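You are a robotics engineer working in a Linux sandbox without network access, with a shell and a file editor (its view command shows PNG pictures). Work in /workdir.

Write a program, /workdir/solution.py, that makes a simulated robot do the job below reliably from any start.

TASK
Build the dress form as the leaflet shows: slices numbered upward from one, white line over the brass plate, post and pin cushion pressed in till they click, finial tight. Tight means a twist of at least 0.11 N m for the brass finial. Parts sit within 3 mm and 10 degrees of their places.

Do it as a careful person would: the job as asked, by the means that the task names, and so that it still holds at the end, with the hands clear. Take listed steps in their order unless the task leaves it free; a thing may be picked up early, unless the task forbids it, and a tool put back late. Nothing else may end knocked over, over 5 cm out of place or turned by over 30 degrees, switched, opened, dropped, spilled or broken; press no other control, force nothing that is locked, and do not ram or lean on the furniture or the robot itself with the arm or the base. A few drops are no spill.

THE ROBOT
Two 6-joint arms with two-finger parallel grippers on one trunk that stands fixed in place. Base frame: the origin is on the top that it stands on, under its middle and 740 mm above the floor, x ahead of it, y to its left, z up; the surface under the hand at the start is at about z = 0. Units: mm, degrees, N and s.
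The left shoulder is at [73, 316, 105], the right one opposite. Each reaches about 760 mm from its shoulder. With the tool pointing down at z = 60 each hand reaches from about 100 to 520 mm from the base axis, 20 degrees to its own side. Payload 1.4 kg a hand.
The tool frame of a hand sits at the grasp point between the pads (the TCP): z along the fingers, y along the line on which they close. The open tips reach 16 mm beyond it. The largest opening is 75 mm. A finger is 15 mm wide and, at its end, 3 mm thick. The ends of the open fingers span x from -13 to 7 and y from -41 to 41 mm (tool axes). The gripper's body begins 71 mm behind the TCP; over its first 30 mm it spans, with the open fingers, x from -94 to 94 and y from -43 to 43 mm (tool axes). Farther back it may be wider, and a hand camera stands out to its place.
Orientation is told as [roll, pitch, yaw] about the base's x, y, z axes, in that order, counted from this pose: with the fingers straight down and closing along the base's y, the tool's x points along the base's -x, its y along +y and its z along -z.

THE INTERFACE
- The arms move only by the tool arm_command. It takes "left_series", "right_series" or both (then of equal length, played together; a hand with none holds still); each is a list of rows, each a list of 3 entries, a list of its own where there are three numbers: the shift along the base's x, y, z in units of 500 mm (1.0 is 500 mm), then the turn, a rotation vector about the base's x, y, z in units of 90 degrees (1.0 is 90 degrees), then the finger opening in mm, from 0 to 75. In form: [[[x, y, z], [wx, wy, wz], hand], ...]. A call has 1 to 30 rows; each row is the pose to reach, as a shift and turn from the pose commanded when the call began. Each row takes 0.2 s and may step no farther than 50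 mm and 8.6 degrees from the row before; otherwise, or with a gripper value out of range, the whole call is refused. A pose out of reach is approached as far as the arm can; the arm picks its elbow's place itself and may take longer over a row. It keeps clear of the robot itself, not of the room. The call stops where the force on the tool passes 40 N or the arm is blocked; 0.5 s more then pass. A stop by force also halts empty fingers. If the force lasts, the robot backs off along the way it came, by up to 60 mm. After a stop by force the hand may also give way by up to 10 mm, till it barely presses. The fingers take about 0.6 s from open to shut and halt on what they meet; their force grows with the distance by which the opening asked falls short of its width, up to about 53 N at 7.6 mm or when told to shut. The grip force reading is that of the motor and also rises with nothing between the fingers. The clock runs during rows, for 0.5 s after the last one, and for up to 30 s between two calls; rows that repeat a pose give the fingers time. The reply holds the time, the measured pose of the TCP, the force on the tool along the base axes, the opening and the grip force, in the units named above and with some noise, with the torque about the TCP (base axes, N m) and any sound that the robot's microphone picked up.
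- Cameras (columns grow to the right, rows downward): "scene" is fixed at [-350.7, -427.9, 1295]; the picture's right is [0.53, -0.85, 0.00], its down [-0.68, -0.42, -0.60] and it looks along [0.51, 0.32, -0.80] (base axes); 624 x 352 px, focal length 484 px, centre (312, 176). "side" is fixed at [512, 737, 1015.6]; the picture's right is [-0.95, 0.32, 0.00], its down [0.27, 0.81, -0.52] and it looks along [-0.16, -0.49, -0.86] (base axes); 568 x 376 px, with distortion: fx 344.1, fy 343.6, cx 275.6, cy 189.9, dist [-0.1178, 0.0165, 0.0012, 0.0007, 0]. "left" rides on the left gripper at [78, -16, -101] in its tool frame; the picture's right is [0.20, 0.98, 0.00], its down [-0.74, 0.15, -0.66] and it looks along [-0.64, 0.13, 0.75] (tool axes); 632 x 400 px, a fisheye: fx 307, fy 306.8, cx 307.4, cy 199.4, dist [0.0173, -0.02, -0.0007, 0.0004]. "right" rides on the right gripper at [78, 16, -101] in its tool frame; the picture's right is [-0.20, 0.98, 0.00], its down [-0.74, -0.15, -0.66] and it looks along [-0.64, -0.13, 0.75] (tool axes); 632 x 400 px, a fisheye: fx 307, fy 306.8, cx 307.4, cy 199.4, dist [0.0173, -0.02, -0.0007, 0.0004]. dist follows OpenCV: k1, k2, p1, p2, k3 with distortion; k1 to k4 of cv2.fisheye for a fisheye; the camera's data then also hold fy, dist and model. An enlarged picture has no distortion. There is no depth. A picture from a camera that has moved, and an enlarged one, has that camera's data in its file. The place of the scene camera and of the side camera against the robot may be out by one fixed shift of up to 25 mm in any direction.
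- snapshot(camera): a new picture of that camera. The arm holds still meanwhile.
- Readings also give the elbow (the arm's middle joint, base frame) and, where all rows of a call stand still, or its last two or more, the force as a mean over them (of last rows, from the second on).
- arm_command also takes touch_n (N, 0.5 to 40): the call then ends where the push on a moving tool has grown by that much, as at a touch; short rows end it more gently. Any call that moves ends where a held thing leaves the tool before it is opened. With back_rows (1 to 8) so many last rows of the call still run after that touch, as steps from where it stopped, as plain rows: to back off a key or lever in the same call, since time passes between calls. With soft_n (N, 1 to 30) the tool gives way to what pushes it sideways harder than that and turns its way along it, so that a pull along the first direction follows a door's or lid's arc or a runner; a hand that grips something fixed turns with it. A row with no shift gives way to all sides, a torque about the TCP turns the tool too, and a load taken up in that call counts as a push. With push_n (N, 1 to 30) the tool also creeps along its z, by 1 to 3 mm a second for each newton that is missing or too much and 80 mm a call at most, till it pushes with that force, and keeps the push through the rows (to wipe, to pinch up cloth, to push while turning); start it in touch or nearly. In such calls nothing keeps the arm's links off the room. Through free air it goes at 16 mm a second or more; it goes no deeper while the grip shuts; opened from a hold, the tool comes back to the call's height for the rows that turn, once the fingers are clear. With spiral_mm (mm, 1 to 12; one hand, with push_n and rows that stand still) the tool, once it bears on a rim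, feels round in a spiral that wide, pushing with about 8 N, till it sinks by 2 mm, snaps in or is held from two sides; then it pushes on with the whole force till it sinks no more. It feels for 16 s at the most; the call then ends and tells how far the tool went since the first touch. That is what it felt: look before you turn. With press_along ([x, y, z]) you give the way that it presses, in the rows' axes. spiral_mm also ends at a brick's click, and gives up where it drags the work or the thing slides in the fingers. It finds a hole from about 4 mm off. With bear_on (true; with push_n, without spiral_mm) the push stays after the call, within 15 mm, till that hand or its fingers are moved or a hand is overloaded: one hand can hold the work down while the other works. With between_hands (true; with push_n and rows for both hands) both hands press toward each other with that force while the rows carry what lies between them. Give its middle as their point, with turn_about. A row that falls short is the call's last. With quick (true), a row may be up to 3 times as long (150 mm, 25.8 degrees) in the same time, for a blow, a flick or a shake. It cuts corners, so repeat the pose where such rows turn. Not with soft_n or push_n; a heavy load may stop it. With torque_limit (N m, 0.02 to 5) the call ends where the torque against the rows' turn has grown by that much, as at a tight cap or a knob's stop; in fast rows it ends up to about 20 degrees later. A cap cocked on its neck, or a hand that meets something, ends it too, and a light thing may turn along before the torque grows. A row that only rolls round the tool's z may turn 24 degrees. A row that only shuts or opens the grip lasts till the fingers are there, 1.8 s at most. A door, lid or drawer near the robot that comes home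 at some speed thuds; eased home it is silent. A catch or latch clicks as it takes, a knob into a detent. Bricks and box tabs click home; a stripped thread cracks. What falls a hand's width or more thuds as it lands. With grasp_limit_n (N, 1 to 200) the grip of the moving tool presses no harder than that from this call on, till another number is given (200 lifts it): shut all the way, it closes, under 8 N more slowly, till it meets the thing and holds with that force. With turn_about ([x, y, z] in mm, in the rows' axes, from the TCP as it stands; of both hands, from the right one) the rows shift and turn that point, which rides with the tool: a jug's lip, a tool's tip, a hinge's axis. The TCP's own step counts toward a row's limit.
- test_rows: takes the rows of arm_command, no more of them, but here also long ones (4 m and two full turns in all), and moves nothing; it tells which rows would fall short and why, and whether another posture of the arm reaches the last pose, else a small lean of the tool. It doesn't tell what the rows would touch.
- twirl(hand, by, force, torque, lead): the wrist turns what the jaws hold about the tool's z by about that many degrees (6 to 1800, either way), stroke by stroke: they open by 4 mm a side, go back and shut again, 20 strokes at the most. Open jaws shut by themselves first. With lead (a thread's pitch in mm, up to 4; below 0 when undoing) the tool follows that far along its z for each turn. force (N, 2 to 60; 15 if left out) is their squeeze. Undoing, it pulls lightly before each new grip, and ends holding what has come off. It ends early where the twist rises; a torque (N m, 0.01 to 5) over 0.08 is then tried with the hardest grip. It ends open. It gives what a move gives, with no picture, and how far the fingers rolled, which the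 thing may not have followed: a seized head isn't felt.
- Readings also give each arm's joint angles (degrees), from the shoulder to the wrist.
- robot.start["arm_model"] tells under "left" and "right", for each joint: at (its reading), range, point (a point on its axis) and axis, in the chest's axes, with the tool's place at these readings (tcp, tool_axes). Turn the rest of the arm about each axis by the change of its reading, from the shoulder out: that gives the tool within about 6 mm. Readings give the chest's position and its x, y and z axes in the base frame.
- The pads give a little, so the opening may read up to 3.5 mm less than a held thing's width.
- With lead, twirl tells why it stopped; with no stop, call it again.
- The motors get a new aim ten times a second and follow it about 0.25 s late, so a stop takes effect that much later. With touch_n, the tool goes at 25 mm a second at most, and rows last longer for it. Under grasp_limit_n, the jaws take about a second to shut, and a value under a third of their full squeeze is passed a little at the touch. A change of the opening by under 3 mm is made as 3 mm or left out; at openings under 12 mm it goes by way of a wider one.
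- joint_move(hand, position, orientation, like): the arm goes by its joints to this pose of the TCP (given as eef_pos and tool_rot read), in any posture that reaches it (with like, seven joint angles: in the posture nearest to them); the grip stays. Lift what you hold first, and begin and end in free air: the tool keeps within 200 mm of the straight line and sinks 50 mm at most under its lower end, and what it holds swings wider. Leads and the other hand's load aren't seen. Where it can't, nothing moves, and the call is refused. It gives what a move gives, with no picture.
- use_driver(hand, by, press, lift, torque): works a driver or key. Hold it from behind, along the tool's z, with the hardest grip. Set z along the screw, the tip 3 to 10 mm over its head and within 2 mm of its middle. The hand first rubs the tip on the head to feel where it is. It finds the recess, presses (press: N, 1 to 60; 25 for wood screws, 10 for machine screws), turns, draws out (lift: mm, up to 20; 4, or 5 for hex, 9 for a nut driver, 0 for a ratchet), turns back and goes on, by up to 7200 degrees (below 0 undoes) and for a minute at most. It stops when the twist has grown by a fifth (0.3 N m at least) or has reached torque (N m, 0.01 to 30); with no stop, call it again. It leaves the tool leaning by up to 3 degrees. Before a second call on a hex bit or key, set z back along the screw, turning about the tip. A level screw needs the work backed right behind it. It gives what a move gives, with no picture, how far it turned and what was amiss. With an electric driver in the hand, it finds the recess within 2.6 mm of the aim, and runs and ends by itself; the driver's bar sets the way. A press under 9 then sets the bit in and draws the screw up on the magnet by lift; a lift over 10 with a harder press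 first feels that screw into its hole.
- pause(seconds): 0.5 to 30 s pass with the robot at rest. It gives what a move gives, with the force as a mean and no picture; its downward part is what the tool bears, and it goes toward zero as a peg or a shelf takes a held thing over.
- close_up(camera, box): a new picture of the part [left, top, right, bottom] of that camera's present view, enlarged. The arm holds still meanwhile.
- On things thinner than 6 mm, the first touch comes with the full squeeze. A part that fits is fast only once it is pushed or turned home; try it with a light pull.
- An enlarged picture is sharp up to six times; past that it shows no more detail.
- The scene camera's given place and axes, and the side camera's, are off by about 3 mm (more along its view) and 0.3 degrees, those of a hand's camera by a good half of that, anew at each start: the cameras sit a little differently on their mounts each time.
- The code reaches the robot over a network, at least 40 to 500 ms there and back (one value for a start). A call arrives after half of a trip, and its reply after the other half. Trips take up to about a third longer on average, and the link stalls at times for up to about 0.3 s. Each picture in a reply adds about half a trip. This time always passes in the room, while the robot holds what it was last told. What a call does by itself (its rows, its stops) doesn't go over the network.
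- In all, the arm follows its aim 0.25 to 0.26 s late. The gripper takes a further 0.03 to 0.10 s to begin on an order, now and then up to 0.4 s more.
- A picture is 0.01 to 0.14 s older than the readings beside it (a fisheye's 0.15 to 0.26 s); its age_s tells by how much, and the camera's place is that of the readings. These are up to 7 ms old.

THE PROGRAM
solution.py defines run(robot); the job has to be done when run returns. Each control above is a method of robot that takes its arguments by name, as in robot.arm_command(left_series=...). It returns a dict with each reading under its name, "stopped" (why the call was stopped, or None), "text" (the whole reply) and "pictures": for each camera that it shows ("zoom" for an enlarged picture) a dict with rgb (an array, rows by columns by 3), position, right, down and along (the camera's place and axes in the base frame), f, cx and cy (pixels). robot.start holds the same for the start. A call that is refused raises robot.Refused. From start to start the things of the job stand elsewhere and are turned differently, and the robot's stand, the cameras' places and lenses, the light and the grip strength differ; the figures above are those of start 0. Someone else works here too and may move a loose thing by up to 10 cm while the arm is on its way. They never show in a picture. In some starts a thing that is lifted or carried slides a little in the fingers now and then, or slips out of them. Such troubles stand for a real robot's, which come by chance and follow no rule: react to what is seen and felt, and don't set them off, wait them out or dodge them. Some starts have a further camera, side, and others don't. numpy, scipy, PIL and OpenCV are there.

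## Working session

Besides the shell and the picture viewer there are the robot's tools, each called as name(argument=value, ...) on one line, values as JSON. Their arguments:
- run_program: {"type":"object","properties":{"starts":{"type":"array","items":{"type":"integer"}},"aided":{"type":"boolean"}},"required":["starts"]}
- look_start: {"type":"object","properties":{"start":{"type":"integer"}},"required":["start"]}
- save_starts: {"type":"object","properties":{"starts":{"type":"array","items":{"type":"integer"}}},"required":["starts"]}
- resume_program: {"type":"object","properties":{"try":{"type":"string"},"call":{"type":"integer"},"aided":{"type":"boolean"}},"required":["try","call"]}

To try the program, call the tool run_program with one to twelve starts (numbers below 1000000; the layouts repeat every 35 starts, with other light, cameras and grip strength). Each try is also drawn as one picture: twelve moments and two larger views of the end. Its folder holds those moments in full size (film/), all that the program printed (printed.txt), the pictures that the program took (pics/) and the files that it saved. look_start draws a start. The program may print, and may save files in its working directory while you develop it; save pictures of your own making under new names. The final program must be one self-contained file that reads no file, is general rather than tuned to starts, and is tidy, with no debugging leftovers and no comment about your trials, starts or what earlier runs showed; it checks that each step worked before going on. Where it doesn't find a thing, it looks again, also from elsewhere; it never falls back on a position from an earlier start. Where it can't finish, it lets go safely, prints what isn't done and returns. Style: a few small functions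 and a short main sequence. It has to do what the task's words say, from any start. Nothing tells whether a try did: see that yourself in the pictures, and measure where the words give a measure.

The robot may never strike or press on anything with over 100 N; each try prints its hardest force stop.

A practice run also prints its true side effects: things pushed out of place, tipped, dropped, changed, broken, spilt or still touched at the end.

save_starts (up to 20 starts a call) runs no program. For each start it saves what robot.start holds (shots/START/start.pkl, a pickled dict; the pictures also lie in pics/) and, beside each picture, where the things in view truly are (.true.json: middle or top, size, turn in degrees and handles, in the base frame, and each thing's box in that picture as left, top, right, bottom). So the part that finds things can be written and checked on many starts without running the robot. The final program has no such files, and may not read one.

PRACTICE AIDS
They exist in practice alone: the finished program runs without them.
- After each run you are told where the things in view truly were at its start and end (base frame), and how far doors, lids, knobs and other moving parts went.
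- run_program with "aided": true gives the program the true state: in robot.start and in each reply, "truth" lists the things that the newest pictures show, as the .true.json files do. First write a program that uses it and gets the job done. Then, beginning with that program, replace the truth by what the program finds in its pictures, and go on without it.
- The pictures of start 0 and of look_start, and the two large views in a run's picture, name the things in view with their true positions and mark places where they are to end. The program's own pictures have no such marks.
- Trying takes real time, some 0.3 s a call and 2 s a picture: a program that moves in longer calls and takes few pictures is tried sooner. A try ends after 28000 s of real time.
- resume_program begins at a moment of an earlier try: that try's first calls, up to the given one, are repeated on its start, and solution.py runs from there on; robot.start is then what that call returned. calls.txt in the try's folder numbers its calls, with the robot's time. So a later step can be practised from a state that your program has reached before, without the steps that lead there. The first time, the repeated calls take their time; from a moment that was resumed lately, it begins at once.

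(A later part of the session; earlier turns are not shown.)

```bash
cd /workdir && cat src/d_cal.py src/e_fit.py src/f_things.py src/g_bench.py
```

```text
# ---------------------------------------------------------------- calibration

def features(picture):
    grey = cv2.cvtColor(picture.rgb, cv2.COLOR_RGB2GRAY)
    mask = cv2.erode(picture.free.astype(np.uint8), np.ones((11, 11), np.uint8))
    spots, looks = cv2.SIFT_create(1200, contrastThreshold=0.015, enable_precise_upscale=True).detectAndCompute(grey, mask)
    if len(spots) < 8:
        return np.zeros((0, 3)), np.zeros((0, 128), np.float32)
    return picture.rays([spot.pt for spot in spots]), np.sqrt(looks / looks.sum(1, keepdims=True))


def matches(one, other):
    """Index pairs of features that look alike and fit one relative camera pose."""
    if min(len(one[0]), len(other[0])) < 12:
        return []
    alike = one[1] @ other[1].T
    second, best = np.sqrt(np.maximum(0, 2 - 2 * np.partition(alike, -2, 1)[:, -2:])).T
    pairs = np.stack([np.arange(len(alike)), alike.argmax(1)], 1)[best < 0.75 * second]
    if len(pairs) < 12:
        return []
    a, b = one[0][pairs[:, 0]], other[0][pairs[:, 1]]
    _, good = cv2.findEssentialMat(a[:, :2] / a[:, 2:], b[:, :2] / b[:, 2:], np.eye(3), cv2.RANSAC, 0.99, 0.004, 120)
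    return pairs[good[:, 0] > 0] if good is not None and good.sum() >= 12 else []


def crossing(eyes, rays):
    """The point nearest to some rays."""
    across = np.eye(3) - rays[:, :, None] * rays[:, None, :]
    return np.linalg.solve(across.sum(0) + 1e-6 * np.eye(3), np.einsum("nij,nj->i", across, eyes))


def tracks(pictures):
    """Points seen in several pictures, and their sightings as picture index, point index and ray."""
    found = [features(picture) for picture in pictures]
    group = {}
    for i, j in itertools.combinations(range(len(pictures)), 2):
        for a, b in matches(found[i], found[j]):
            joined = group.get((i, a), {(i, a)}) | group.get((j, b), {(j, b)})
            if len({index for index, _ in joined}) == len(joined):
                group.update({member: joined for member in joined})
    points, sightings = [], []
    for members in sorted({tuple(sorted(members)) for members in group.values() if len(members) > 2}):
        eyes = np.array([pictures[i].eye for i, _ in members])
        rays = np.array([pictures[i].pose[:3, :3] @ found[i][0][k] for i, k in members])
        point = crossing(eyes, rays)
        agree = (unit(point - eyes) * rays).sum(1) > np.cos(0.16)
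        if agree.sum() > 2 and norm(point - eyes).min() > 90:
            sightings += [(i, len(points), *found[i][0][k]) for (i, k), ok in zip(members, agree) if ok]
            points.append(point)
    if len(points) < 60:
        raise Failed("too few landmarks to calibrate the arms")
    sightings = np.array(sightings)
    return np.array(points), sightings[:, 0].astype(int), sightings[:, 1].astype(int), sightings[:, 2:]


def camera_slopes(arm, q, errors):
    """A camera's pose and how it shifts and turns with each of the arm's errors."""
    poses = np.array([arm.true_pose(q, e) @ arm.mount(e) for e in np.vstack([errors, errors + 0.01 * np.eye(len(errors))])])
    return poses[0], np.hstack([poses[1:, :3, 3] - poses[0, :3, 3], rotvec(poses[1:] @ inv(poses[0]))]).T / 0.01


def calibrate(arms, pictures):
    """Finds the joint offsets and camera mounts that make the pictures agree. Returns well seen points."""
    points, shot, point, rays = tracks(pictures)
    first = unit(np.cross(rays, [0, 1, 0]))
    sideways = np.stack([first, np.cross(rays, first)], 1) * pictures[0].focal[0]
    owner = [[arm.name for arm in arms].index(picture.hand) for picture in pictures]
    joints = [arms[k].read_joints(p.read_pose @ inv(arms[k].given_mount)) for k, p in zip(owner, pictures)]
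    count, size = len(pictures), len(ERROR_SPREAD)
    shared = size * len(arms)
    spread = np.concatenate([np.tile(ERROR_SPREAD, len(arms)), np.full(6 * count, 0.14)])
    values = np.zeros(len(spread))
    for step in range(18):
        poses, slopes = np.zeros((count, 4, 4)), np.zeros((count, 6, len(values)))
        for i, k in enumerate(owner):
            errors, play = slice(size * k, size * (k + 1)), slice(shared + 6 * i, shared + 6 * i + 6)
            poses[i], slopes[i, :, errors] = camera_slopes(arms[k], joints[i] + values[play], values[errors])
            slopes[i, :, play] = slopes[i, :, errors][:, OFFSET]
        away = points[point] - poses[shot, :3, 3]
        across = np.einsum("nij,nkj->nik", sideways, poses[shot, :3, :3]) / norm(away)[:, None, None]
        miss = np.einsum("nij,nj->ni", across, away)
        by_point = across - miss[:, :, None] * away[:, None] / norm(away)[:, None, None] ** 2
        by_camera = np.concatenate([-by_point, np.radians(np.cross(by_point, away[:, None]))], 2)
        weight = 4 / (1 + (norm(miss) / max(0.7, 20 * 0.65 ** step)) ** 2)
        camera_step, point_step = bundle_step(by_camera, by_point, miss, weight, shot, point,
                                              slopes.reshape(6 * count, -1), values, spread)
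        values, points = values + camera_step, points + point_step
    for k, arm in enumerate(arms):
        arm.errors = values[size * k:size * (k + 1)]
    for picture, pose, k in zip(pictures, poses, owner):
        picture.pose, picture.mount, picture._free = pose, arms[k].mount(), None
    good = norm(miss) < 1.0
    if min(good[np.array(owner)[shot] == k].sum() for k in range(len(arms))) < 150:
        raise Failed("the pictures do not agree well enough to calibrate the arms")
    firmness = np.zeros((len(points), 3, 3))
    np.add.at(firmness, point[good], np.einsum("nij,nik->njk", by_point, by_point)[good])
    return points[(np.bincount(point[good], minlength=len(points)) > 2) & (np.linalg.eigvalsh(firmness)[:, 0] > 0.02)]


def bundle_step(by_camera, by_point, miss, weight, shot, point, slopes, values, spread):
    """One Gauss-Newton step for the calibration values and the points."""
    cameras, count = len(slopes) // 6, point.max() + 1
    both = np.concatenate([by_camera, by_point], 2)
    square = np.einsum("n,nij,nik->njk", weight, both, both)
    pull = np.einsum("n,nij,ni->nj", weight, both, miss)
    cc, pp, cp = np.zeros((cameras, cameras, 6, 6)), np.zeros((count, 3, 3)), np.zeros((cameras, count, 6, 3))
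    c, p = np.zeros((cameras, 6)), np.zeros((count, 3))
    for total, index, part in ((cc, (shot, shot), square[:, :6, :6]), (pp, point, square[:, 6:, 6:]),
                               (cp, (shot, point), square[:, :6, 6:]), (c, shot, pull[:, :6]), (p, point, pull[:, 6:])):
        np.add.at(total, index, part)
    loose = np.linalg.inv(pp + 1e-5 * np.eye(3))
    cc, coupled, cp = (m.transpose(0, 2, 1, 3).reshape(6 * cameras, -1) for m in (cc, cp @ loose, cp))
    matrix = slopes.T @ (cc - coupled @ cp.T) @ slopes + np.diag(spread ** -2.0)
    step = -np.linalg.solve(matrix, slopes.T @ (c.ravel() - coupled @ p.ravel()) + values / spread ** 2)
    return step, -np.einsum("nij,nj->ni", loose, p + (cp.T @ (slopes @ step)).reshape(-1, 3))


# azimuth, distance and height of the hand; its azimuth against that, tilt and spin
INNER_VIEWS = [(-55, 250, 160, 0, 6, -60), (-50, 350, 150, 0, 8, 90), (-45, 400, 190, 10, 18, 0),
               (-40, 170, 160, 0, 6, 0), (-35, 200, 160, 0, 6, -85), (-25, 350, 150, 0, 10, 0),
               (-20, 280, 290, 10, 40, 0), (-15, 290, 165, -60, 22, -20), (-5, 330, 150, 0, 7, -95),
               (0, 300, 290, -25, 44, 0), (-5, 280, 165, 50, 22, 20), (0, 340, 150, 0, 9, 0), (0, 150, 160, 0, 7, 0)]
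OUTER_VIEWS = [(20, 330, 150, 0, 9, 0), (40, 170, 160, 0, 6, 0), (50, 350, 150, 0, 8, 95), (50, 420, 190, 0, 20, 0),
               (75, 420, 170, 0, 14, 0), (80, 380, 150, 0, 10, -90), (80, 200, 160, 0, 6, 0), (95, 170, 150, 0, 6, 60)]


def view_poses(arm, views):
    return [tool(arm.foot + distance * toward(arm.side * azimuth) + UP * height,
                 arm.side * (azimuth + off), tilt, arm.side * spin)
            for azimuth, distance, height, off, tilt, spin in views]


# ---------------------------------------------------------------- fitting known shapes to pictures
# A shape is a table of samples: point, tangent (zero on a smooth wall), the normals of the two faces
# that meet there, and 1 or -1 where the left side is known to be brighter or darker.

def edge(corners, normal=UP, other=None, bright=0, step=2.0):
    """Samples along straight lines."""
    corners, rows = np.array(corners, float), []
    for a, b in zip(corners, corners[1:]):
        count = max(2, int(norm(b - a) / step))
        rows += [[*(a + (b - a) * (i + 0.5) / count), *unit(b - a), *normal, *(normal if other is None else other), bright]
                 for i in range(count)]
    return np.array(rows)


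def patch(xs, ys, z, bright, step=1.5):
    """The rim of a rectangle that is brighter or darker than the face it lies on."""
    return edge([(xs[i], ys[j], z) for i, j in ((0, 0), (1, 0), (1, 1), (0, 1), (0, 0))], bright=bright, step=step)


def oval(z, front, back=None, side=None, power=2.0):
    """A level, counter-clockwise outline around the z axis."""
    x, y, _ = toward(np.arange(0.0, 360, 5)).T
    sizes = np.where(x > 0, front, back or front), side or front
    radius = (np.abs(x) ** power + np.abs(y) ** power) ** (-1 / power)
    return np.stack([x * radius * sizes[0], y * radius * sizes[1], 0 * x + z], 1)


def along(outline):
    return unit(np.roll(outline, -1, -2) - np.roll(outline, 1, -2))


def rim(outline, normal, other, bright=0):
    every = max(1, round(1.5 / norm(outline[1] - outline[0])))
    columns = np.broadcast_arrays(outline, along(outline), normal, other)
    return np.hstack([*columns, np.full((len(outline), 1), bright)])[::every]


def loft(outlines):
    """Samples of the solid between outlines, given from the bottom up."""
    rings = np.array(outlines)
    walls = unit(np.cross(along(rings[:-1] + rings[1:]), rings[1:] - rings[:-1]))
    faces = [-UP, *walls, UP]
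    rows = [rim(ring, below, above) for ring, below, above in zip(rings, faces, faces[1:])
            if np.mean(np.sum(below * above, -1)) < 0.8]
    for low, high, wall in zip(rings, rings[1:], walls):
        count = int(norm(high - low).mean() / 1.5) + 1
        rows += [np.hstack([low + (high - low) * (i + 0.5) / count, 0 * wall, wall, wall, 0 * wall[:, :1]])
                 for i in range(count)]
    return np.concatenate(rows)


def in_sight(shape, eye, discs):
    """The samples that show as an edge from the eye, with their tangents; discs (z, radius) may hide them."""
    points, tangents, normal, other = np.split(shape[:, :12], 4, 1)
    view = unit(eye - points)
    facing = np.maximum(np.sum(normal * view, 1), np.sum(other * view, 1))
    smooth = ~tangents.any(1)
    seen = np.where(smooth, np.abs(facing) < 0.045, facing > 0.04)
    for z, radius in discs:
        way = (z - points[:, 2]) / (view[:, 2] + 1e-9)
        seen &= (way < 0.1) | (norm((points + way[:, None] * view)[:, :2]) > radius)
    across = unit(np.where(smooth[:, None], normal, np.cross(view, tangents)))
    return points[seen], across[seen], np.cross(across, view)[seen], shape[seen, 12]


def seen_edges(model, pose, picture):
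    """Evenly spread points on the model's edges that a picture shows: points, directions across and ahead, brighter side."""
    points, across, ahead, bright = in_sight(model.shape, apply(inv(pose), picture.eye), model.discs)
    points, across, ahead = apply(pose, points), across @ pose[:3, :3].T, ahead @ pose[:3, :3].T
    pixels = picture.project(points)
    cells = np.rint(pixels / max(1, picture.focal[0] / norm(pose[:3, 3] - picture.eye)))
    keep = np.unique(cells @ [1e5, 1], return_index=True)[1]
    keep = np.sort(keep[picture.shows(pixels[keep])])
    return points[keep], across[keep], ahead[keep], bright[keep]


def edge_offsets(model, pose, picture, reach):
    """Where the picture has each edge of the model: points, directions across, offsets (mm), and clarity."""
    points, across, ahead, bright = seen_edges(model, pose, picture)
    if len(points) < 8:
        return np.zeros((0, 3)), np.zeros((0, 3)), np.zeros(0), np.zeros(0)
    at = picture.project(points)
    by_across, by_ahead = picture.project(points + np.array([across, ahead])) - at
    scale = np.median(norm(by_across))
    step = max(reach / 10, 0.35 / scale)
    offsets = np.arange(-12, 13) * step
    line = at[:, None] + offsets[:, None] * by_across[:, None]
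    image = picture.smoothed(step * scale)
    colours = np.mean([picture.colours(line + side * by_ahead[:, None], image) for side in (-0.6, 0, 0.6)], 0)
    change = colours[:, 2:] - colours[:, :-2]
    strength = np.where(bright[:, None], bright[:, None] * change.sum(2) / 1.7, norm(change)).clip(0)
    strength *= picture.shows(line[:, 1:-1]) * max(1, 1 / (step * scale))
    rows = np.arange(len(at))
    best = 1 + (np.sqrt(strength) * np.exp(-(offsets[1:-1] / (12 * step)) ** 2))[:, 1:-1].argmax(1)
    before, peak, after = (strength[rows, best + i] for i in (-1, 0, 1))
    between_steps = np.clip((after - before) / np.maximum(2 * (2 * peak - before - after), 1e-6), -1, 1)
    clarity = peak ** 2 / (peak ** 2 + 0.08 ** 2) * (peak >= np.maximum(before, after))
    return points, across, offsets[best + 1] + between_steps * step, clarity


@dataclass
class Guess:
    """A rough pose of a model. spread tells how far it may be out: shifts along and turns about the pivot's axes."""
    model: object
    pose: np.ndarray
    pictures: list
    spread: tuple
    pivot: np.ndarray = None

    def __post_init__(self):
        self.pivot = frame(at=self.pose[:3, 3]) if self.pivot is None else self.pivot

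    def centre(self, pose):
        return (pose @ inv(self.pose) @ self.pivot)[:3, 3]

    def gone(self, pose):
        return np.concatenate([self.centre(pose) - self.pivot[:3, 3], rotvec(pose @ inv(self.pose))])

    @property
    def firmness(self):
        axes = block_diag(self.pivot[:3, :3], self.pivot[:3, :3])
        return axes * np.array(self.spread, float) ** -2.0 @ axes.T


def fit_together(guesses, starts, play, reach):
    """Moves models onto their edges in the same views, each of which may be out by its play (mm).

    Returns the poses and, for each model, how well each of its edge points is met.
    """
    poses, shifts, views = list(starts), np.zeros((len(play), 3)), 6 * len(guesses)
    firmness = block_diag(*(guess.firmness for guess in guesses), np.diag(np.repeat(play, 3) ** -2.0))
    grain = min(norm(guesses[0].pivot[:3, 3] - picture.eye) / picture.focal[0] for picture in guesses[0].pictures)
    for span in np.geomspace(reach, min(reach, 1.0), 4).repeat(2):
        rows, centres = [], [guess.centre(pose) for guess, pose in zip(guesses, poses)]
        for k, (guess, pose) in enumerate(zip(guesses, poses)):
            for i, picture in enumerate(guess.pictures):
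                points, across, offsets, clarity = edge_offsets(guess.model, shifted(pose, shifts[i]), picture, span)
                slopes = np.zeros((len(points), len(firmness)))
                slopes[:, 6 * k:6 * k + 6] = np.hstack([across, np.radians(np.cross(points - centres[k], across))])
                slopes[:, views + 3 * i:views + 3 * i + 3] = across
                rows.append((slopes, offsets, clarity, np.full(len(points), k)))
        slopes, offsets, clarity, owner = map(np.concatenate, zip(*rows))
        gone = np.concatenate([guess.gone(pose) for guess, pose in zip(guesses, poses)] + [shifts.ravel()])
        step, width = np.zeros(len(firmness)), max(span / 4, grain / 2)
        for scale in (2 * width, width, width, width):
            weight = clarity / (1 + ((offsets - slopes @ step) / scale) ** 2) ** 2 / (9 * width ** 2)
            step = np.linalg.solve(slopes.T * weight @ slopes + firmness, slopes.T @ (weight * offsets) - firmness @ gone)
        poses = [shifted(turned(pose, by[3:], centre), by[:3]) for pose, centre, by in zip(poses, centres, step[:views].reshape(-1, 6))]
        shifts += step[views:].reshape(-1, 3)
    met = clarity * np.exp(-((offsets - slopes @ step) / max(0.6, 1.2 * grain)) ** 2)
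    return poses, [met[owner == k] for k in range(len(guesses))]


def share(met):
    return float(met.sum() / max(20, len(met)))


def likely_poses(guess, step):
    """The shifted poses within a guess's spread that lay most of its edges on edges of the pictures, with their merits."""
    counts = (2.2 * np.array(guess.spread[:3]) / step).astype(int)
    grid = (np.moveaxis(np.indices(2 * counts + 1), 0, -1) - counts) * step
    moves, total, seen = grid.reshape(-1, 3) @ guess.pivot[:3, :3].T, 0.0, 0
    for picture in guess.pictures:
        points, _, ahead, _ = seen_edges(guess.model, guess.pose, picture)
        every = len(points) // 150 + 1
        if len(points) > 8:
            points, ahead, seen = points[::every], ahead[::every], seen + len(points)
            at = picture.project(points)
            angle, slopes = np.radians(2 * heading(picture.project(points + ahead) - at)), picture.project(points + np.eye(3)[:, None]) - at
            lines = picture.colours(at + np.tensordot(moves, slopes, 1), picture.lines(step * np.median(norm(slopes).max(0))))
            total = total + every * (lines[..., 0] @ np.cos(angle) + lines[..., 1] @ np.sin(angle))
    merit = np.reshape(total - 0.01 * max(seen, 1) * norm(grid / guess.spread[:3]).ravel() ** 2, grid.shape[:3])
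    peaks = np.flatnonzero(merit == ndimage.maximum_filter(merit, 5))
    return [(merit.flat[i], guess, shifted(guess.pose, moves[i])) for i in peaks[np.argsort(-merit.flat[peaks])[:2]]]


@dataclass
class Fit:
    """A model's pose, the share of its edges that are met there, and the weight of that evidence."""
    pose: np.ndarray
    score: float
    weight: float


def locate(*guesses, tries=2, step=1.0):
    """The best fit of a model near any of some guesses."""
    starts, fits = sorted((start for guess in guesses for start in likely_poses(guess, step)), key=lambda start: -start[0]), []
    for _, guess, start in starts[:tries]:
        play = [0.7 if len(guess.pictures) > 1 else 0.01] * len(guess.pictures)
        (pose,), (met,) = fit_together([guess], [start], play, 2.5 * step)
        doubt = 0.005 * guess.gone(pose) @ guess.firmness @ guess.gone(pose)
        fits.append(Fit(pose, share(met), np.sum(met - 0.35 - doubt)))
    return max(fits, key=lambda fit: fit.weight)


def locate_widely(guess, turns, spread):
    """Like locate; where the model is not plainly there, it is also sought farther off and turned about the pivot's axes."""
    fit, axes = locate(guess), guess.pivot[:3, :3]
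    if fit.score > 0.75:
        return fit
    wide = [Guess(guess.model, turned(guess.pose, axes @ turn, guess.pivot[:3, 3]), guess.pictures, spread, guess.pivot) for turn in turns]
    other = locate(*wide, tries=8, step=2.0).pose
    other = locate(Guess(guess.model, other, guess.pictures, guess.spread, frame(axes, guess.centre(other))))
    return other if other.weight > 1.2 * fit.weight and other.score > fit.score + 0.04 else fit


# ---------------------------------------------------------------- the kit
# A part's origin is on its axis, in its bottom face; a slice's x runs along its white line.
# The base's origin is on the socket's axis, on top of the plate; the brass plate lies toward its -x.

SECTIONS = [(23, 27, 40), (25, 29, 42), (25, 29, 42), (24.5, 26.5, 39.5), (23, 22, 35), (21, 19, 30), (22, 19, 30.5),
            (25, 21, 33), (32, 22, 36), (30, 23, 38), (23, 23, 41), (17.5, 19, 42), (15.5, 16.5, 26)]
SLICE, PLATE, SOCKET, POST, SHOULDER_AT, BOARD = 13.0, 10.0, 23.0, 258.0, 243.2, 8.0
PIN = np.array([0.0, -56.0, 0.0])


@dataclass(eq=False)
class Thing:
    name: str
    shape: np.ndarray                 # edge samples
    solid: np.ndarray                 # points on its surface
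    waist: float = 0.0                # the height at which it is pinched
    depth: float = 0.0                # how far the fingertips may reach below that
    seat: np.ndarray = None           # its place in the base's frame
    discs: list = field(default_factory=list)
    number: int = 0
    pose: np.ndarray = None
    mounted: bool = False

    @property
    def height(self):
        return self.solid[:, 2].max()

    @property
    def points(self):
        return apply(self.pose, self.solid)

    @property
    def middle(self):
        return apply(self.pose, UP * self.height / 2)

    @property
    def radius(self):
        return norm(self.solid - UP * self.height / 2).max()


def skin(outlines):
    return np.concatenate([outline[::3] for outline in outlines])


def label_of(number):
    """Middle and half size of a slice's label."""
    return np.array([0, -(SECTIONS[number][2] + 6) / 2, SLICE]), 7.57 if number == 12 else 9.07


def body_slice(number):
    outlines = [oval(z, *SECTIONS[k], power=2.3) for z, k in ((0, number - 1), (SLICE, number))]
    (_, y, _), half = label_of(number)
    front = SECTIONS[number][0] - 0.5
    marks = [patch((-5.27, 5.27), (-5.27, 5.27), SLICE, -1), patch((-half, half), (y - half, y + half), SLICE, 1),
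             edge([(front, 2.13, SLICE), (7.35, 2.13, SLICE), (7.35, -2.13, SLICE), (front, -2.13, SLICE)], bright=1)]
    return Thing(f"slice {number}", np.concatenate([loft(outlines), *marks]), skin(outlines), 7, 6.2,
                 flat(UP * (SOCKET + 39 + SLICE * (number - 1)), 180), number=number)


def turned_part(name, profile, waist, depth, seat, hole=True, discs=()):
    outlines = [oval(z, radius) for radius, z in profile]
    bore = [rim(oval(profile[-1][1] - 0.8, 7.5), UP, UP, -1)] if hole else []
    return Thing(name, np.concatenate([loft(outlines), *bore]), skin(outlines[::1 + len(outlines) // 8]),
                 waist, depth, frame(at=seat), list(discs))


def dome(radius, z, height):
    return [(radius * np.cos(a), z + height * np.sin(a)) for a in np.radians(np.arange(5, 90, 5))]


def square_loft(profile):
    """The edges of a square column whose half width and height follow a profile."""
    rows, turns = [], rot(np.arange(4)[:, None] * UP * 90)
    faces = [-UP, *(unit(np.array([z - y, 0, a - b])) for (a, y), (b, z) in zip(profile, profile[1:])), UP]
    for turn, next_turn in zip(turns, np.roll(turns, -1, 0)):
        for (a, y), (b, z), face in zip(profile, profile[1:], faces[1:]):
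            rows.append(edge([turn @ (a, a, y), turn @ (b, b, z)], turn @ face, next_turn @ face, step=1.0))
        for (a, z), below, above in zip(profile, faces, faces[1:]):
            rows.append(edge([turn @ (a, -a, z), turn @ (a, a, z)], turn @ below, turn @ above, step=1.0))
    return np.concatenate(rows)


def square_post():
    tip = loft([oval(z, radius) for radius, z in ((2.8, SHOULDER_AT + 4), (2.8, POST - 1.6), (1.8, POST))])
    bar = square_loft([(3.7, 0), (5, 1.3), (5, SHOULDER_AT), (3.1, SHOULDER_AT + 2.9)])
    near_an_end = np.abs(bar[:, 2] - SHOULDER_AT / 2) > SHOULDER_AT / 2 - 14
    shape = [bar[near_an_end | (bar[:, 2] % 6 < 1)], tip[tip[:, 2] > SHOULDER_AT + 4]]
    solid = np.concatenate([filled(box((-5, 5), (-5, 5), (0, SHOULDER_AT)), 11), [UP * POST]])
    return Thing("post", np.concatenate(shape), solid, 125, 9, frame())


def base_plate():
    corners = [(35, 55), (-35, 55), (-35, -55), (35, -55)]
    outline = np.concatenate([(x, y, 0) + 25 * toward(90 * k + np.arange(0.0, 91, 15)) for k, (x, y) in enumerate(corners)])
    pin = loft([oval(z, radius)[::3] + PIN for radius, z in ((3.9, 0), (3.9, 10.5), (2.9, 11.5))])
    shape = [square_loft([(15.9, 0), (15.9, SOCKET)]), patch((-5.1, 5.1), (-5.1, 5.1), SOCKET, -1, 0.8),
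             patch((-50.7, -32.6), (-27.9, 27.9), 0.3, 1), pin]
    return Thing("base", np.concatenate(shape), outline, 15, 10, frame())


def kit():
    """The loose things, in the leaflet's order."""
    top = SOCKET + 39 + 12 * SLICE
    cushion = turned_part("pin cushion", [(18, 0), (18, 14), *dome(18.2, 14, 15.6)], 8, 7, PIN, hole=False)
    cushion.shape = np.concatenate([cushion.shape, rim(oval(14, 18.1), oval(0, 1), oval(0, 1))])
    return [cushion,
            square_post(),
            turned_part("collar", [(15, 0.6), (15, 8.2), (14.2, 9)], 5, 4.2, UP * SOCKET),
            turned_part("stem", [(13, 0), (15, 4), (15, 25), (22, 25.01), (22, 30)], 27.5, 9, UP * (SOCKET + 9),
                        discs=[(25, 21.9)]),
            *map(body_slice, range(1, 13)),
            turned_part("neck", [(14, 0.8), (14, 17), (13, 18)], 10, 8, UP * top),
            turned_part("neck ring", [(16, 0.8), (16, 6.5), (14.5, 8)], 4.5, 3.7, UP * (top + 18)),
            turned_part("finial", [(12, 0), (12, 17), *dome(12, 17, 12.5)], 11, 7, UP * (top + 26), hole=False)]


# ---------------------------------------------------------------- the table

class Bench:
    """What is known of the table: its floor, what stands on it for good, the kit and the arms."""

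    def __init__(self, robot):
        self.arms = [Arm(robot, "left"), Arm(robot, "right")]
        self.base, self.parts = base_plate(), kit()
        self.cushion, self.post, self.finial = self.parts[0], self.parts[1], self.parts[-1]
        self.floor = Ground()
        self.fixed = Ground(40 + 2 * np.maximum(0, Ground.PLACES[..., 0] - 480))

    def other(self, arm):
        return self.arms[arm is self.arms[0]]

    def things(self, *without):
        """Heights of the robot's own stand, of the fixed things and of the parts that are not in a hand."""
        ground = self.fixed.with_points(np.array([[0, 0, 900.0]]), 38).with_points(np.array([[0, 0, 130.0]]), 62)
        for arm in self.arms:
            ground = ground.with_points(np.array([arm.foot + UP * 110]), 40)
            ground = ground.with_solid(arm.foot + box((-52, 52), (-117, 117), (0, 26)).reshape(-1, 3))
        if self.base.pose is not None and self.base not in without:
            ground = ground.with_solid(apply(self.base.pose, box((-16, 16), (-16, 16), (0, SOCKET)).reshape(-1, 3)))
        for part in self.parts:
            if part.pose is not None and part not in without and all(part is not arm.load for arm in self.arms):
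                ground = ground.with_solid(part.points)
        return ground

    def room(self, arm, *without, alone=False):
        other, ground = self.other(arm), self.things(*without)
        if not alone:
            ground = ground.with_points(other.body(other.joints[None], other.hand_points(75.0))[0][0], 16)
        return Room(arm, self.floor if self.base.pose is None else self.floor.with_solid(self.base.points), ground)

    def move(self, arm, pose):
        """Takes an arm to a pose; the other one makes way where it has to."""
        other = self.other(arm)
        if not other.load and self.room(arm).margin(pose, arm.gap) < self.room(arm, alone=True).margin(pose, arm.gap):
            self.park(other)
        try:
            travel(self.room(arm), pose)
        except Failed as failure:
            if other.load or "stopped" in str(failure):
                raise
            self.park(other)
            travel(self.room(arm), pose)

    def park(self, arm):
        travel(self.room(arm), tool(arm.foot + 120 * toward(arm.side * 30) + UP * 170, arm.side * 30, 15))

    def set_base(self, pose):
        self.base.pose = pose
        for part in self.parts:
            if part.mounted:
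                part.pose = pose @ part.seat
```

```bash
cd /workdir && cat src/i_handle.py src/j_job.py
```

```text
# ---------------------------------------------------------------- taking and leaving things

def pinch(point, azimuth, tilt, depth):
    """The hand's pose that has a point between its pads, with the fingertips at most so far below it."""
    sine, cosine = np.sin(np.radians(tilt)), max(0.1, np.cos(np.radians(tilt)))
    toward_edge = np.clip(tilt / 8, -4, 4) if depth < 8 else 0
    beyond = np.clip((depth - (7 - abs(toward_edge)) * abs(sine)) / cosine, 2, 10)
    return tool(point, azimuth, tilt) @ frame(at=(-toward_edge, 0, beyond - 16))


def hover(hand, by=60.0):
    """The hand's pose drawn up and back from a grasp."""
    return shifted(hand, by * unit(UP - hand[..., :3, 2]))


def grasps(part):
    """Poses of the hand on a part, in the part's frame."""
    if part.name == "post":
        ways = itertools.product([UP * z for z in (95, 110, 125, 140)], range(0, 360, 90), [*range(-100, -55, 5), *range(60, 105, 5)])
    elif part.number:
        middle = (part.solid.min(0) + part.solid.max(0)) / 2 * [1, 0, 0]
        ways = itertools.product([middle + UP * (part.waist + up) for up in (0, 3)],
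                                 (90, -90) if np.ptp(part.solid[:, 1]) > 67 else (90, -90, 0, 180), range(-30, 55, 5))
    else:
        tilts = range(-30, 55, 5) if lean(part.pose) < 45 else range(-130, 135, 10)
        ways = itertools.product([UP * (part.waist + up) for up in (0, 2)], range(0, 360, 15), tilts)
    return np.array([pinch(*way, part.depth) for way in ways])


def width(part, grasp):
    return np.ptp(apply(inv(grasp), part.solid)[..., 1], axis=-1)


def opening(part, grasp):
    return float(min(75, np.max(width(part, grasp)) + 12))


def strain(arm, poses):
    """Grows as poses come near the ends of the arm's joints."""
    q = arm.joints_for(poses)
    return np.nan_to_num((np.clip(1 - np.minimum(q - JOINT_LOW, JOINT_HIGH - q) / 15, 0, 1) ** 2).sum(-1), nan=9)


def grasp_costs(room, part, hands, choices):
    """How awkward it is to take or leave a part with each of these poses of the hand; inf where it is barred."""
    margin = np.full(len(hands), -1.0)
    widths = np.round(width(part, choices))
    for size in np.unique(widths):
        same = widths == size
        margin[same] = room.margin(hands[same], opening(part, choices[same]))
        for by in (20, 60):
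            same &= margin > 0
            if same.any():
                margin[same] = np.minimum(margin[same], room.margin(hover(hands[same], by), opening(part, choices[same])))
    askew = np.abs(hands[:, 2, 1])
    return np.where(margin > 0, 8 / np.maximum(margin, 1) + strain(room.arm, hands) + strain(room.arm, hover(hands, 70)).clip(0, 2) + 3 * askew ** 2, np.inf)


def preference(part, choices, tilt):
    """Dislike of grasps for leaning otherwise than wished and for pinching a part away from its waist."""
    leaning = np.degrees(np.arctan2(-choices[:, 2, 0], -choices[:, 2, 2]))
    if part.name == "post":
        return np.abs(choices[:, 2, 3] + 6 * choices[:, 2, 2] - part.waist) / 30 + np.abs(np.abs(leaning) - 65) / 20
    shallow = apply(choices, [(7, 0, 16), (-7, 0, 16)])[..., 2].min(1) - part.waist + part.depth
    return np.abs(leaning - tilt) / 15 + np.clip(shallow, 0, 3) * (part.depth < 8) + 0.7 * (width(part, choices) > 59)


def refit(part, pose, picture):
    """The fit of a part that lies near a pose."""
    if part.name == "post":
        return locate(Guess(part, pose, [picture], (4, 2, 2, 1, 1, 0.5), pose @ frame(at=UP * part.waist)))
    spread = (5, 5, 1.5, 2, 2, 5) if part.number or lean(pose) > 45 else (5, 5, 1.5, 2, 2, 0.1)
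    return locate(Guess(part, pose, [picture], spread))


def take(bench, arm, part, grasp):
    """Looks at a part from close by, grasps it and lifts it."""
    arm.grip(opening(part, grasp))
    bench.move(arm, hover(part.pose @ grasp))
    arm.settle(hover(part.pose @ grasp), within=2)
    picture = arm.close_up(part.middle, part.radius + 12)
    fit = refit(part, part.pose, picture)
    trace("look", picture, part=part.name, pose=fit.pose, score=fit.score, was=part.pose)
    if fit.score < 0.3:
        raise Failed(f"the {part.name} is not where it was")
    part.pose = pose = fit.pose
    hand = pose @ grasp
    arm.settle(hover(hand, 20))
    arm.line(hand, step=6, rest=1)
    arm.settle(hand, within=1, tries=2)
    trace("at", arm, off=(inv(hand) @ arm.pose)[:3, 3])
    gap = arm.grip(0, 200 if part.name in ("pin cushion", "post", "finial") else 30)
    trace("gripped", arm, want=width(part, grasp))
    if not -6 < gap - width(part, grasp) < 3:
        raise Failed(f"the fingers missed the {part.name}")
    arm.load, arm.held = part, inv(arm.pose) @ pose
    arm.held[1, 3] = inv(grasp)[1, 3]
    arm.line(hover(hand), rest=1)
    check_held(arm)


def held_guess(arm, pictures):
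    spread = (2.5, 0.7, 2.5, 1.5, 3, 1.5) if arm.load.name != "post" else (4, 0.5, 4, 0.7, 2, 0.7)
    return Guess(arm.load, arm.pose @ arm.held, pictures, spread, arm.pose @ frame(at=UP * 10))


def check_held(arm, picture=None):
    """Measures how the hand holds its load."""
    part, hand = arm.load, arm.pose
    picture = picture or arm.close_up(hand[:3, 3], min(part.radius + 8, 60))
    sideways = (0, 10, -10) if part.number else (0,)
    fit = locate_widely(held_guess(arm, [picture]), itertools.product(sideways, range(-30, 31, 10), sideways), (5, 2, 5, 5, 5, 5))
    trace("held", picture, part=part.name, pose=fit.pose, score=fit.score, was=hand @ arm.held)
    if fit.score < 0.35:
        raise Failed(f"the {part.name} is not in the fingers as it should be")
    arm.held = inv(hand) @ fit.pose


def release(arm):
    """Opens the fingers and draws the hand back from what it held."""
    part, hand = arm.load, arm.pose
    part.pose, arm.load = hand @ arm.held, None
    arm.grip(opening(part, inv(arm.held)))
    arm.aim = arm.reading
    arm.line(hover(hand), step=10, rest=1)


def put(bench, arm, pose):
    """Sets the load down on the table."""
    part, hand = arm.load, pose @ inv(arm.held)
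    bench.move(arm, hover(hand))
    check_held(arm)
    hand = pose @ inv(arm.held)
    arm.settle(hover(hand, 15), within=1.5)
    arm.line(shifted(hand, -1.5 * UP), step=4, rest=1)
    trace("put", arm, off=(inv(hand) @ arm.pose)[:3, 3])
    release(arm)
    picture = arm.close_up(part.middle, part.radius + 12)
    fit = refit(part, pose, picture)
    part.pose = fit.pose
    trace("look", picture, part=part.name, pose=part.pose, score=fit.score, was=pose)


def free_spots(bench, part):
    """Level places on the table with room for a part, and how much room each has."""
    floor = bench.floor.with_solid(bench.base.points).heights
    step = cv2.morphologyEx(floor, cv2.MORPH_GRADIENT, np.ones((3, 3))) > 2
    taken = bench.things(part).with_solid(bench.base.points).heights > 0
    level, room = (cv2.distanceTransform((~mask).astype(np.uint8), cv2.DIST_L2, 5)[::8, ::8] * Ground.CELL for mask in (step, taken))
    good = (level > part.radius + 4) & (room > part.radius + 12) & (Ground.PLACES[::8, ::8, 0] > 90)
    return np.dstack([Ground.PLACES, floor])[::8, ::8][good], room[good] - part.radius


def restage(bench, part, builder, wanted):
    """Moves a part to where the building arm can take it by one of the wanted grasps, or at least toward there."""
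    choices, rooms = grasps(part), {arm: bench.room(arm, part, alone=True) for arm in bench.arms}
    costs = {arm: grasp_costs(rooms[arm], part, part.pose @ choices, choices) + preference(part, choices, 15) for arm in bench.arms}
    picks = [(cost[i], arm, choices[i]) for arm, cost in costs.items() for i in np.argsort(cost)[:25] if np.isfinite(cost[i])]
    if not picks:
        raise Failed(f"no way to grasp the {part.name}")
    spots, room = free_spots(bench, part)
    away = norm((spots - builder.foot)[:, :2])
    order = np.abs(away - 340) / 150 + 40 / np.minimum(room, 80) + norm(spots - part.middle) / 400
    facing = heading(-wanted[0][:3, 0])
    plans = []
    for k in np.argsort(order)[:400]:
        if sum(cost < 50 for cost, *_ in plans) > 60:
            break
        for off in (0, 35, -35, 70, -70, 180):
            pose = flat(spots[k], heading(spots[k] - builder.foot) + off - facing)
            ways = [(cost, arm, grasp) for cost, arm, grasp in picks if arm.reaches([pose @ grasp, hover(pose @ grasp)])]
            after = min(50, grasp_costs(rooms[builder], part, pose @ wanted, wanted).min()) if ways else 50
            for cost, arm, grasp in sorted(ways, key=lambda way: way[0])[:3]:
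                cost += grasp_costs(rooms[arm], part, (pose @ grasp)[None], grasp[None])[0]
                plans += [(cost + after + order[k] + abs(off) / 70, arm, grasp, pose)] if np.isfinite(cost) else []
    if not plans:
        raise Failed(f"no place for the {part.name}")
    _, arm, grasp, pose = min(plans, key=lambda plan: plan[0])
    trace("restage", arm, part=part.name, to=pose[:3, 3], cost=_)
    take(bench, arm, part, grasp)
    put(bench, arm, pose)


# ---------------------------------------------------------------- the job

def builder_of(bench):
    return min(bench.arms, key=lambda arm: norm(bench.base.pose[:3, 3] - arm.foot))


def watch(bench, arm, point):
    """Brings the other arm's camera to where it sees a point from beside the working hand."""
    other, hand = bench.other(arm), arm.pose
    body = arm.body(arm.joints[None], arm.hand_points(75.0))[0][0]
    room = Room(other, bench.floor, bench.things().with_points(body, 25))
    ways = np.array(list(itertools.product(range(-130, 131, 10), range(0, 50, 10), (170, 220, 280, 350, 430))), float)
    eyes = other.mount()[:3, 3] + ways[:, 2:] * unit(np.array([-1.0, 0, 1]))
    poses = np.array([tool(point, azimuth, tilt) for azimuth, tilt, _ in ways]) @ frame(at=-eyes)
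    sights = unit(apply(poses, other.mount()[None, :3, 3])[:, 0] - point)
    far = body[norm(body - point) > 60][::3] - point
    hidden = (unit(far) @ sights.T > np.cos(0.2)).any(0)
    cost = ways[:, 2] / 120 + 2 * (1 - np.abs(sights @ hand[:3, 1])) + 3 * np.abs(sights[:, 2] - 0.35) + 5 * hidden + strain(other, poses)
    cost[room.margin(poses, 75.0) < 14] = np.inf
    cost += 0.6 * (apart(poses, other.pose)[0] > 25)
    if not np.isfinite(cost).any():
        raise Failed("no place to watch from")
    if apart(poses[cost.argmin()], other.pose)[0] > 25 or other.gap < 75:
        other.grip(75)
        bench.move(other, poses[cost.argmin()])


def hand_hulls(arm):
    return [apply(arm.pose, filled(solid, 20)) for solid in arm.hand_solids(float(arm.value("finger_gap")))]


def measure_pair(bench, arm, target, point, watched):
    """Measures the load and what it goes on, near a point, in the same pictures."""
    part, hand, other = arm.load, arm.pose, bench.other(arm)
    own = arm.close_up(hand[:3, 3] if part is bench.post else point, 50)
    check_held(arm, own)

    def aim(pictures, pose, spread):
        load = [apply(hand @ arm.held, part.solid)]
        return Guess(target, pose, [picture.without(load, 2) for picture in pictures], (*spread, 0.1, 0.1, 0.3), frame(at=point))

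    pictures, found = [own], locate(aim([own], bench.base.pose @ target.seat, (4, 4, 1.5)))
    if watched:
        side = other.close_up(point, 55).without(hand_hulls(arm), 2)
        seen = locate(aim([side], found.pose, (4, 4, 4)), step=1.5)
        if seen.score > 0.3:
            side.pose = shifted(side.pose, (found.pose - seen.pose)[:3, 3])
            pictures.append(side)
    guesses = [held_guess(arm, pictures), aim(pictures, found.pose, (4, 4, 1.5))]
    (pose, found), met = fit_together(guesses, [guess.pose for guess in guesses], [0.01, 3][:len(pictures)], 2.5 + 2 * (part is bench.post))
    trace("align", pictures[0], part=part.name, pose=pose, score=share(met[0]), was=hand @ arm.held, target=(target.name, found, share(met[1])), **({"side": pictures[1]} if len(pictures) > 1 else {}))
    if min(map(share, met)) < 0.3:
        raise Failed(f"the {part.name} and the {target.name} are not seen as they should be")
    arm.held = inv(hand) @ pose
    bench.set_base(flat((found @ inv(target.seat))[:3, 3], heading(found[:3, 0])))


def align(bench, arm, target, place, watched):
    """Holds the load at a place in the base's frame, as the cameras see it against the target."""
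    for _ in range(5):
        was = bench.base.pose
        arm.settle(was @ place @ inv(arm.held), within=0.6)
        measure_pair(bench, arm, target, (was @ place)[:3, 3] - 10 * UP, watched)
        error = inv(bench.base.pose @ place) @ arm.pose @ arm.held
        trace("error", arm, error=error[:3, 3], turn=rotvec(error))
        if norm(error[:3, 3] * [1, 1, 0.5]) < 1.5 and norm(rotvec(error)) < 1.5 and apart(was, bench.base.pose)[0] < 1:
            return
    if norm(error[:2, 3]) > 2.5 or norm(rotvec(error)) > 2.5:
        raise Failed(f"the {arm.load.name} cannot be held steady over its place")


def sink(arm, start, depth, steer=False):
    """Lowers the hand in small steps till it is so deep under a pose or gets no further. Tells if it got there."""
    lead = 0.0
    while (left := arm.pose[2, 3] - start[2, 3] + depth) > 1 and lead < 12:
        was, by = arm.pose, min(3.5, left + 0.5)
        stopped = arm.line(shifted(arm.goal, 0.7 * steer * (start - was)[:3, 3] * [1, 1, 0] - by * UP))
        lead = 12 if stopped else max(0.0, lead + by + (arm.pose - was)[2, 3])
        trace("sink", arm, depth=(start - arm.pose)[2, 3], lead=lead, off=(arm.pose - start)[:2, 3], turn=rotvec(arm.pose @ inv(start)))
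    return lead < 12


def wiggle(arm):
    """Circles and twists the load a little, with the push that is on it."""
    hand, axis = arm.goal, (arm.pose @ arm.held)[:3, 3]
    arm.follow([shifted(turned(hand, UP * 2.5 * np.sin(np.radians(a / 2)), axis), 3 * toward(a)) for a in range(0, 720, 45)] + [hand])
    trace("wiggle", arm)


def ease(arm, by):
    """Takes the push off the hand after it has been sunk onto something."""
    arm.line(shifted(arm.goal, by * UP))
    arm.aim = arm.reading


def press_home(arm):
    """Presses down ever harder till it clicks."""
    arm.aim, arm.sounds, origin = arm.reading, "", arm.joints
    for force in range(6, 37, 5):
        stopped = arm.press(origin, force)
        trace("press", arm, force=force)
        if stopped or arm.clicked:
            break
    if not stopped:
        arm.press(arm.joints, 1)
    arm.aim = arm.reading
    return arm.clicked


def look_at_base(bench, arm):
    picture = arm.close_up(bench.base.pose[:3, 3], 65).without([part.points for part in bench.parts if part.mounted])
    fit = locate(Guess(bench.base, bench.base.pose, [picture], (6, 6, 1.5, 0.2, 0.2, 3)))
    trace("base", picture, part="base", pose=fit.pose, score=fit.score, was=bench.base.pose)
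    if fit.score < 0.4:
        raise Failed("the base is not where it was")
    bench.set_base(fit.pose)


def turn_base(bench):
    """Turns the base so that the arm can hold slices by their narrow way at the top of the post."""
    arm, base = builder_of(bench), bench.base
    by = wrap(heading(base.pose[:3, 3] - arm.foot) - heading(base.pose[:3, 1]), 180)
    if abs(by) < 20:
        return
    by -= 8 * np.sign(by)
    choices = np.array([pinch(UP * base.waist, azimuth, tilt, base.depth) for azimuth in range(0, 360, 90) for tilt in (0, 10, 20)])
    room = bench.room(arm, base, alone=True)
    sweep = np.array([turned(base.pose, UP * angle, base.pose[:3, 3]) @ choices for angle in np.linspace(0, by, 8)])
    cost = np.where(room.margin(np.concatenate([sweep, hover(sweep)]), 50) > 0, 0, np.inf).max(0) + strain(arm, sweep.reshape(-1, 4, 4)).reshape(8, -1).max(0)
    grasp = choices[cost.argmin()]
    arm.grip(50)
    bench.move(arm, hover(base.pose @ grasp))
    look_at_base(bench, arm)
    arm.settle(hover(base.pose @ grasp, 25))
    arm.line(base.pose @ grasp, step=6, rest=1)
    arm.grip(0, 40)
    hand = arm.pose
    arm.play(arm.joints_for(np.array([turned(hand, UP * angle, base.pose[:3, 3]) for angle in np.linspace(0, by, 20)])), rest=1)
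    moved = arm.pose @ inv(hand) @ base.pose
    bench.set_base(flat([*moved[:2, 3], base.pose[2, 3]], heading(moved[:3, 0])))
    arm.grip(50)
    arm.line(hover(arm.pose), rest=1)
    look_at_base(bench, arm)


def places_for(part, height):
    """A part's poses over its seat that are all the same to it, in the base's frame."""
    turns = [0] if part.number else range(0, 360, 90 if part.name == "post" else 15)
    return np.array([frame(at=UP * (height - part.seat[2, 3])) @ part.seat @ flat((0, 0, 0), turn) for turn in turns])


def entry_height(bench, part):
    """Height of a part's bottom, in the base's frame, as it comes to what it goes on."""
    return {bench.cushion: 11.5, bench.post: SOCKET}.get(part, POST)


def placing_costs(bench, room, part, choices):
    """For each grasp and each of the part's equal places: how awkward it is to bring the part there."""
    places = bench.base.pose @ places_for(part, entry_height(bench, part))
    hands = places[None] @ choices[:, None]
    costs = sum(strain(room.arm, shifted(hands, UP * up).reshape(-1, 4, 4)) for up in (18, -12)).reshape(hands.shape[:2])
    costs += np.abs(wrap(heading(-hands[..., :3, 0]) - heading(places[0, :3, 3] - room.arm.foot))) / 90
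    for i in range(len(choices)):
        for k in np.argsort(costs[i])[:4]:
            if costs[i, k] < 9 and room.margin([shifted(hands[i, k], UP * up) for up in (18, -8)], opening(part, choices[i])).min() >= 4:
                costs[i, np.arange(len(places)) != k] = np.inf
                break
        else:
            costs[i] = np.inf
    return costs


def fetch(bench, part):
    """Gets a part into the building arm's hand, held so that it can be mounted."""
    arm = builder_of(bench)
    for _ in range(4):
        choices, room = grasps(part), bench.room(arm, part, alone=True)
        costs = placing_costs(bench, room, part, choices).min(1) + preference(part, choices, 10 if part is bench.cushion else 40)
        choices, costs = choices[np.isfinite(costs)], costs[np.isfinite(costs)]
        if not len(choices):
            raise Failed(f"the {part.name} cannot be brought to its place")
        total = costs + grasp_costs(room, part, part.pose @ choices, choices)
        if total.min() < costs.min() + 6:
            trace("fetch", arm, part=part.name, cost=(total.min(), costs.min()), tilt=lean(choices[total.argmin()] @ np.diag([1, -1, -1, 1])))
            take(bench, arm, part, choices[total.argmin()])
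            return arm
        restage(bench, part, arm, choices[np.argsort(costs)[:1]])
    raise Failed(f"the {part.name} cannot be grasped the right way")


def bring(bench, part, above=5.0):
    """Fetches a part and holds it right over what it goes on. Returns the arm and its pose as the part enters."""
    arm, entry = fetch(bench, part), entry_height(bench, part)
    costs = placing_costs(bench, bench.room(arm, part, alone=True), part, inv(arm.held)[None])[0]
    if not np.isfinite(costs).any():
        raise Failed(f"the {part.name} sits badly in the fingers")
    place = places_for(part, entry + above)[costs.argmin()]
    hand, watched = bench.base.pose @ place @ inv(arm.held), bool(part.number) or part in (bench.post, bench.finial)
    bench.move(arm, shifted(hand, UP * 14))
    if watched:
        watch(bench, arm, apply(bench.base.pose, place[:3, 3]))
    align(bench, arm, bench.post if entry == POST else bench.base, place, watched)
    return arm, shifted(bench.base.pose @ place @ inv(arm.held), -UP * above)


def mount_cushion(bench):
    arm, entry = bring(bench, bench.cushion)
    sink(arm, entry, 0, steer=True)
    sink(arm, entry, 11.5)
    clicked = press_home(arm)
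    release(arm)
    bench.cushion.mounted = True
    look_at_base(bench, arm)


def mount_post(bench):
    post = bench.post
    arm, entry = bring(bench, post, 9)
    sink(arm, entry, 0, steer=True)
    sink(arm, entry, SOCKET)
    release(arm)
    post.pose = bench.base.pose @ frame(at=UP * 4)
    radial = heading(post.pose[:3, 3] - arm.foot)
    choices = np.array([pinch(UP * (POST - below), azimuth, tilt, 9) for azimuth in range(0, 360, 90) for tilt in (10, 15, 20, 25) for below in (55, 65)])
    hands = post.pose @ choices
    cost = strain(arm, hands) + strain(arm, backed(hands, 30)) + np.abs(choices[:, 2, 2] + 1) * 10 + np.abs(wrap(heading(-hands[:, :3, 0]) - radial)) / 30
    hand = hands[cost.argmin()]
    trace("top", arm, hand=hand[:3, 3], cost=cost.min(), tilt=lean(hand @ np.diag([1, -1, -1, 1])))
    arm.grip(40)
    before = shifted(hand, -55 * toward(heading(-hand[:3, 0])) - 20 * UP)
    bench.move(arm, before)
    arm.settle(before)
    picture = arm.close_up(apply(post.pose, UP * 170), 45)
    fit = locate(Guess(post, post.pose, [picture], (4, 4, 0.3, 0.3, 0.3, 0.5), post.pose @ frame(at=UP * 200)))
    trace("top", picture, part="post", pose=fit.pose, score=fit.score, was=post.pose)
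    hand = fit.pose @ choices[cost.argmin()]
    arm.line(hand, step=6, rest=1)
    arm.settle(hand)
    arm.grip(0)
    press_home(arm)
    arm.grip(40)
    arm.line(before, rest=1)
    post.mounted = True
    bench.set_base(bench.base.pose)


def backed(hand, by):
    return shifted(hand, -by * hand[..., :3, 2])


def mount_on_post(bench, part):
    arm, entry = bring(bench, part)
    room = bench.room(arm, *(other for other in bench.parts if other is not bench.post))
    depths = np.arange(POST - part.seat[2, 3] - 1, 0, -3.0)[::-1]
    clear = room.margin(shifted(entry, -UP * depths[:, None]), opening(part, inv(arm.held))) >= 4
    depth = depths[np.logical_and.accumulate(clear)].max()
    sink(arm, entry, 10, steer=True)
    passed = sink(arm, entry, min(depth, 22))
    if not passed:
        wiggle(arm)
        ease(arm, 6)
        passed = sink(arm, entry, min(depth, 22))
    if passed:
        stopped = arm.line(shifted(arm.goal, -UP * (depth - (entry - arm.pose)[2, 3])), step=5, touch_n=5)
        trace("down", arm, depth=(entry - arm.pose)[2, 3], want=depth, off=(arm.pose - entry)[:2, 3], stopped=str(stopped))
    else:
        ease(arm, 9)
    release(arm)
    part.mounted = True
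    bench.set_base(bench.base.pose)
    for eye in bench.arms:
        picture = eye.close_up(part.middle, 60)
        fit = locate(Guess(part, part.pose, [picture.without([bench.post.points[bench.post.points[:, 2] > part.middle[2]]])], (1.5, 1.5, 3, 1, 1, 2)))
        trace("seat", picture, part=part.name, pose=fit.pose, score=fit.score, was=part.pose)
```

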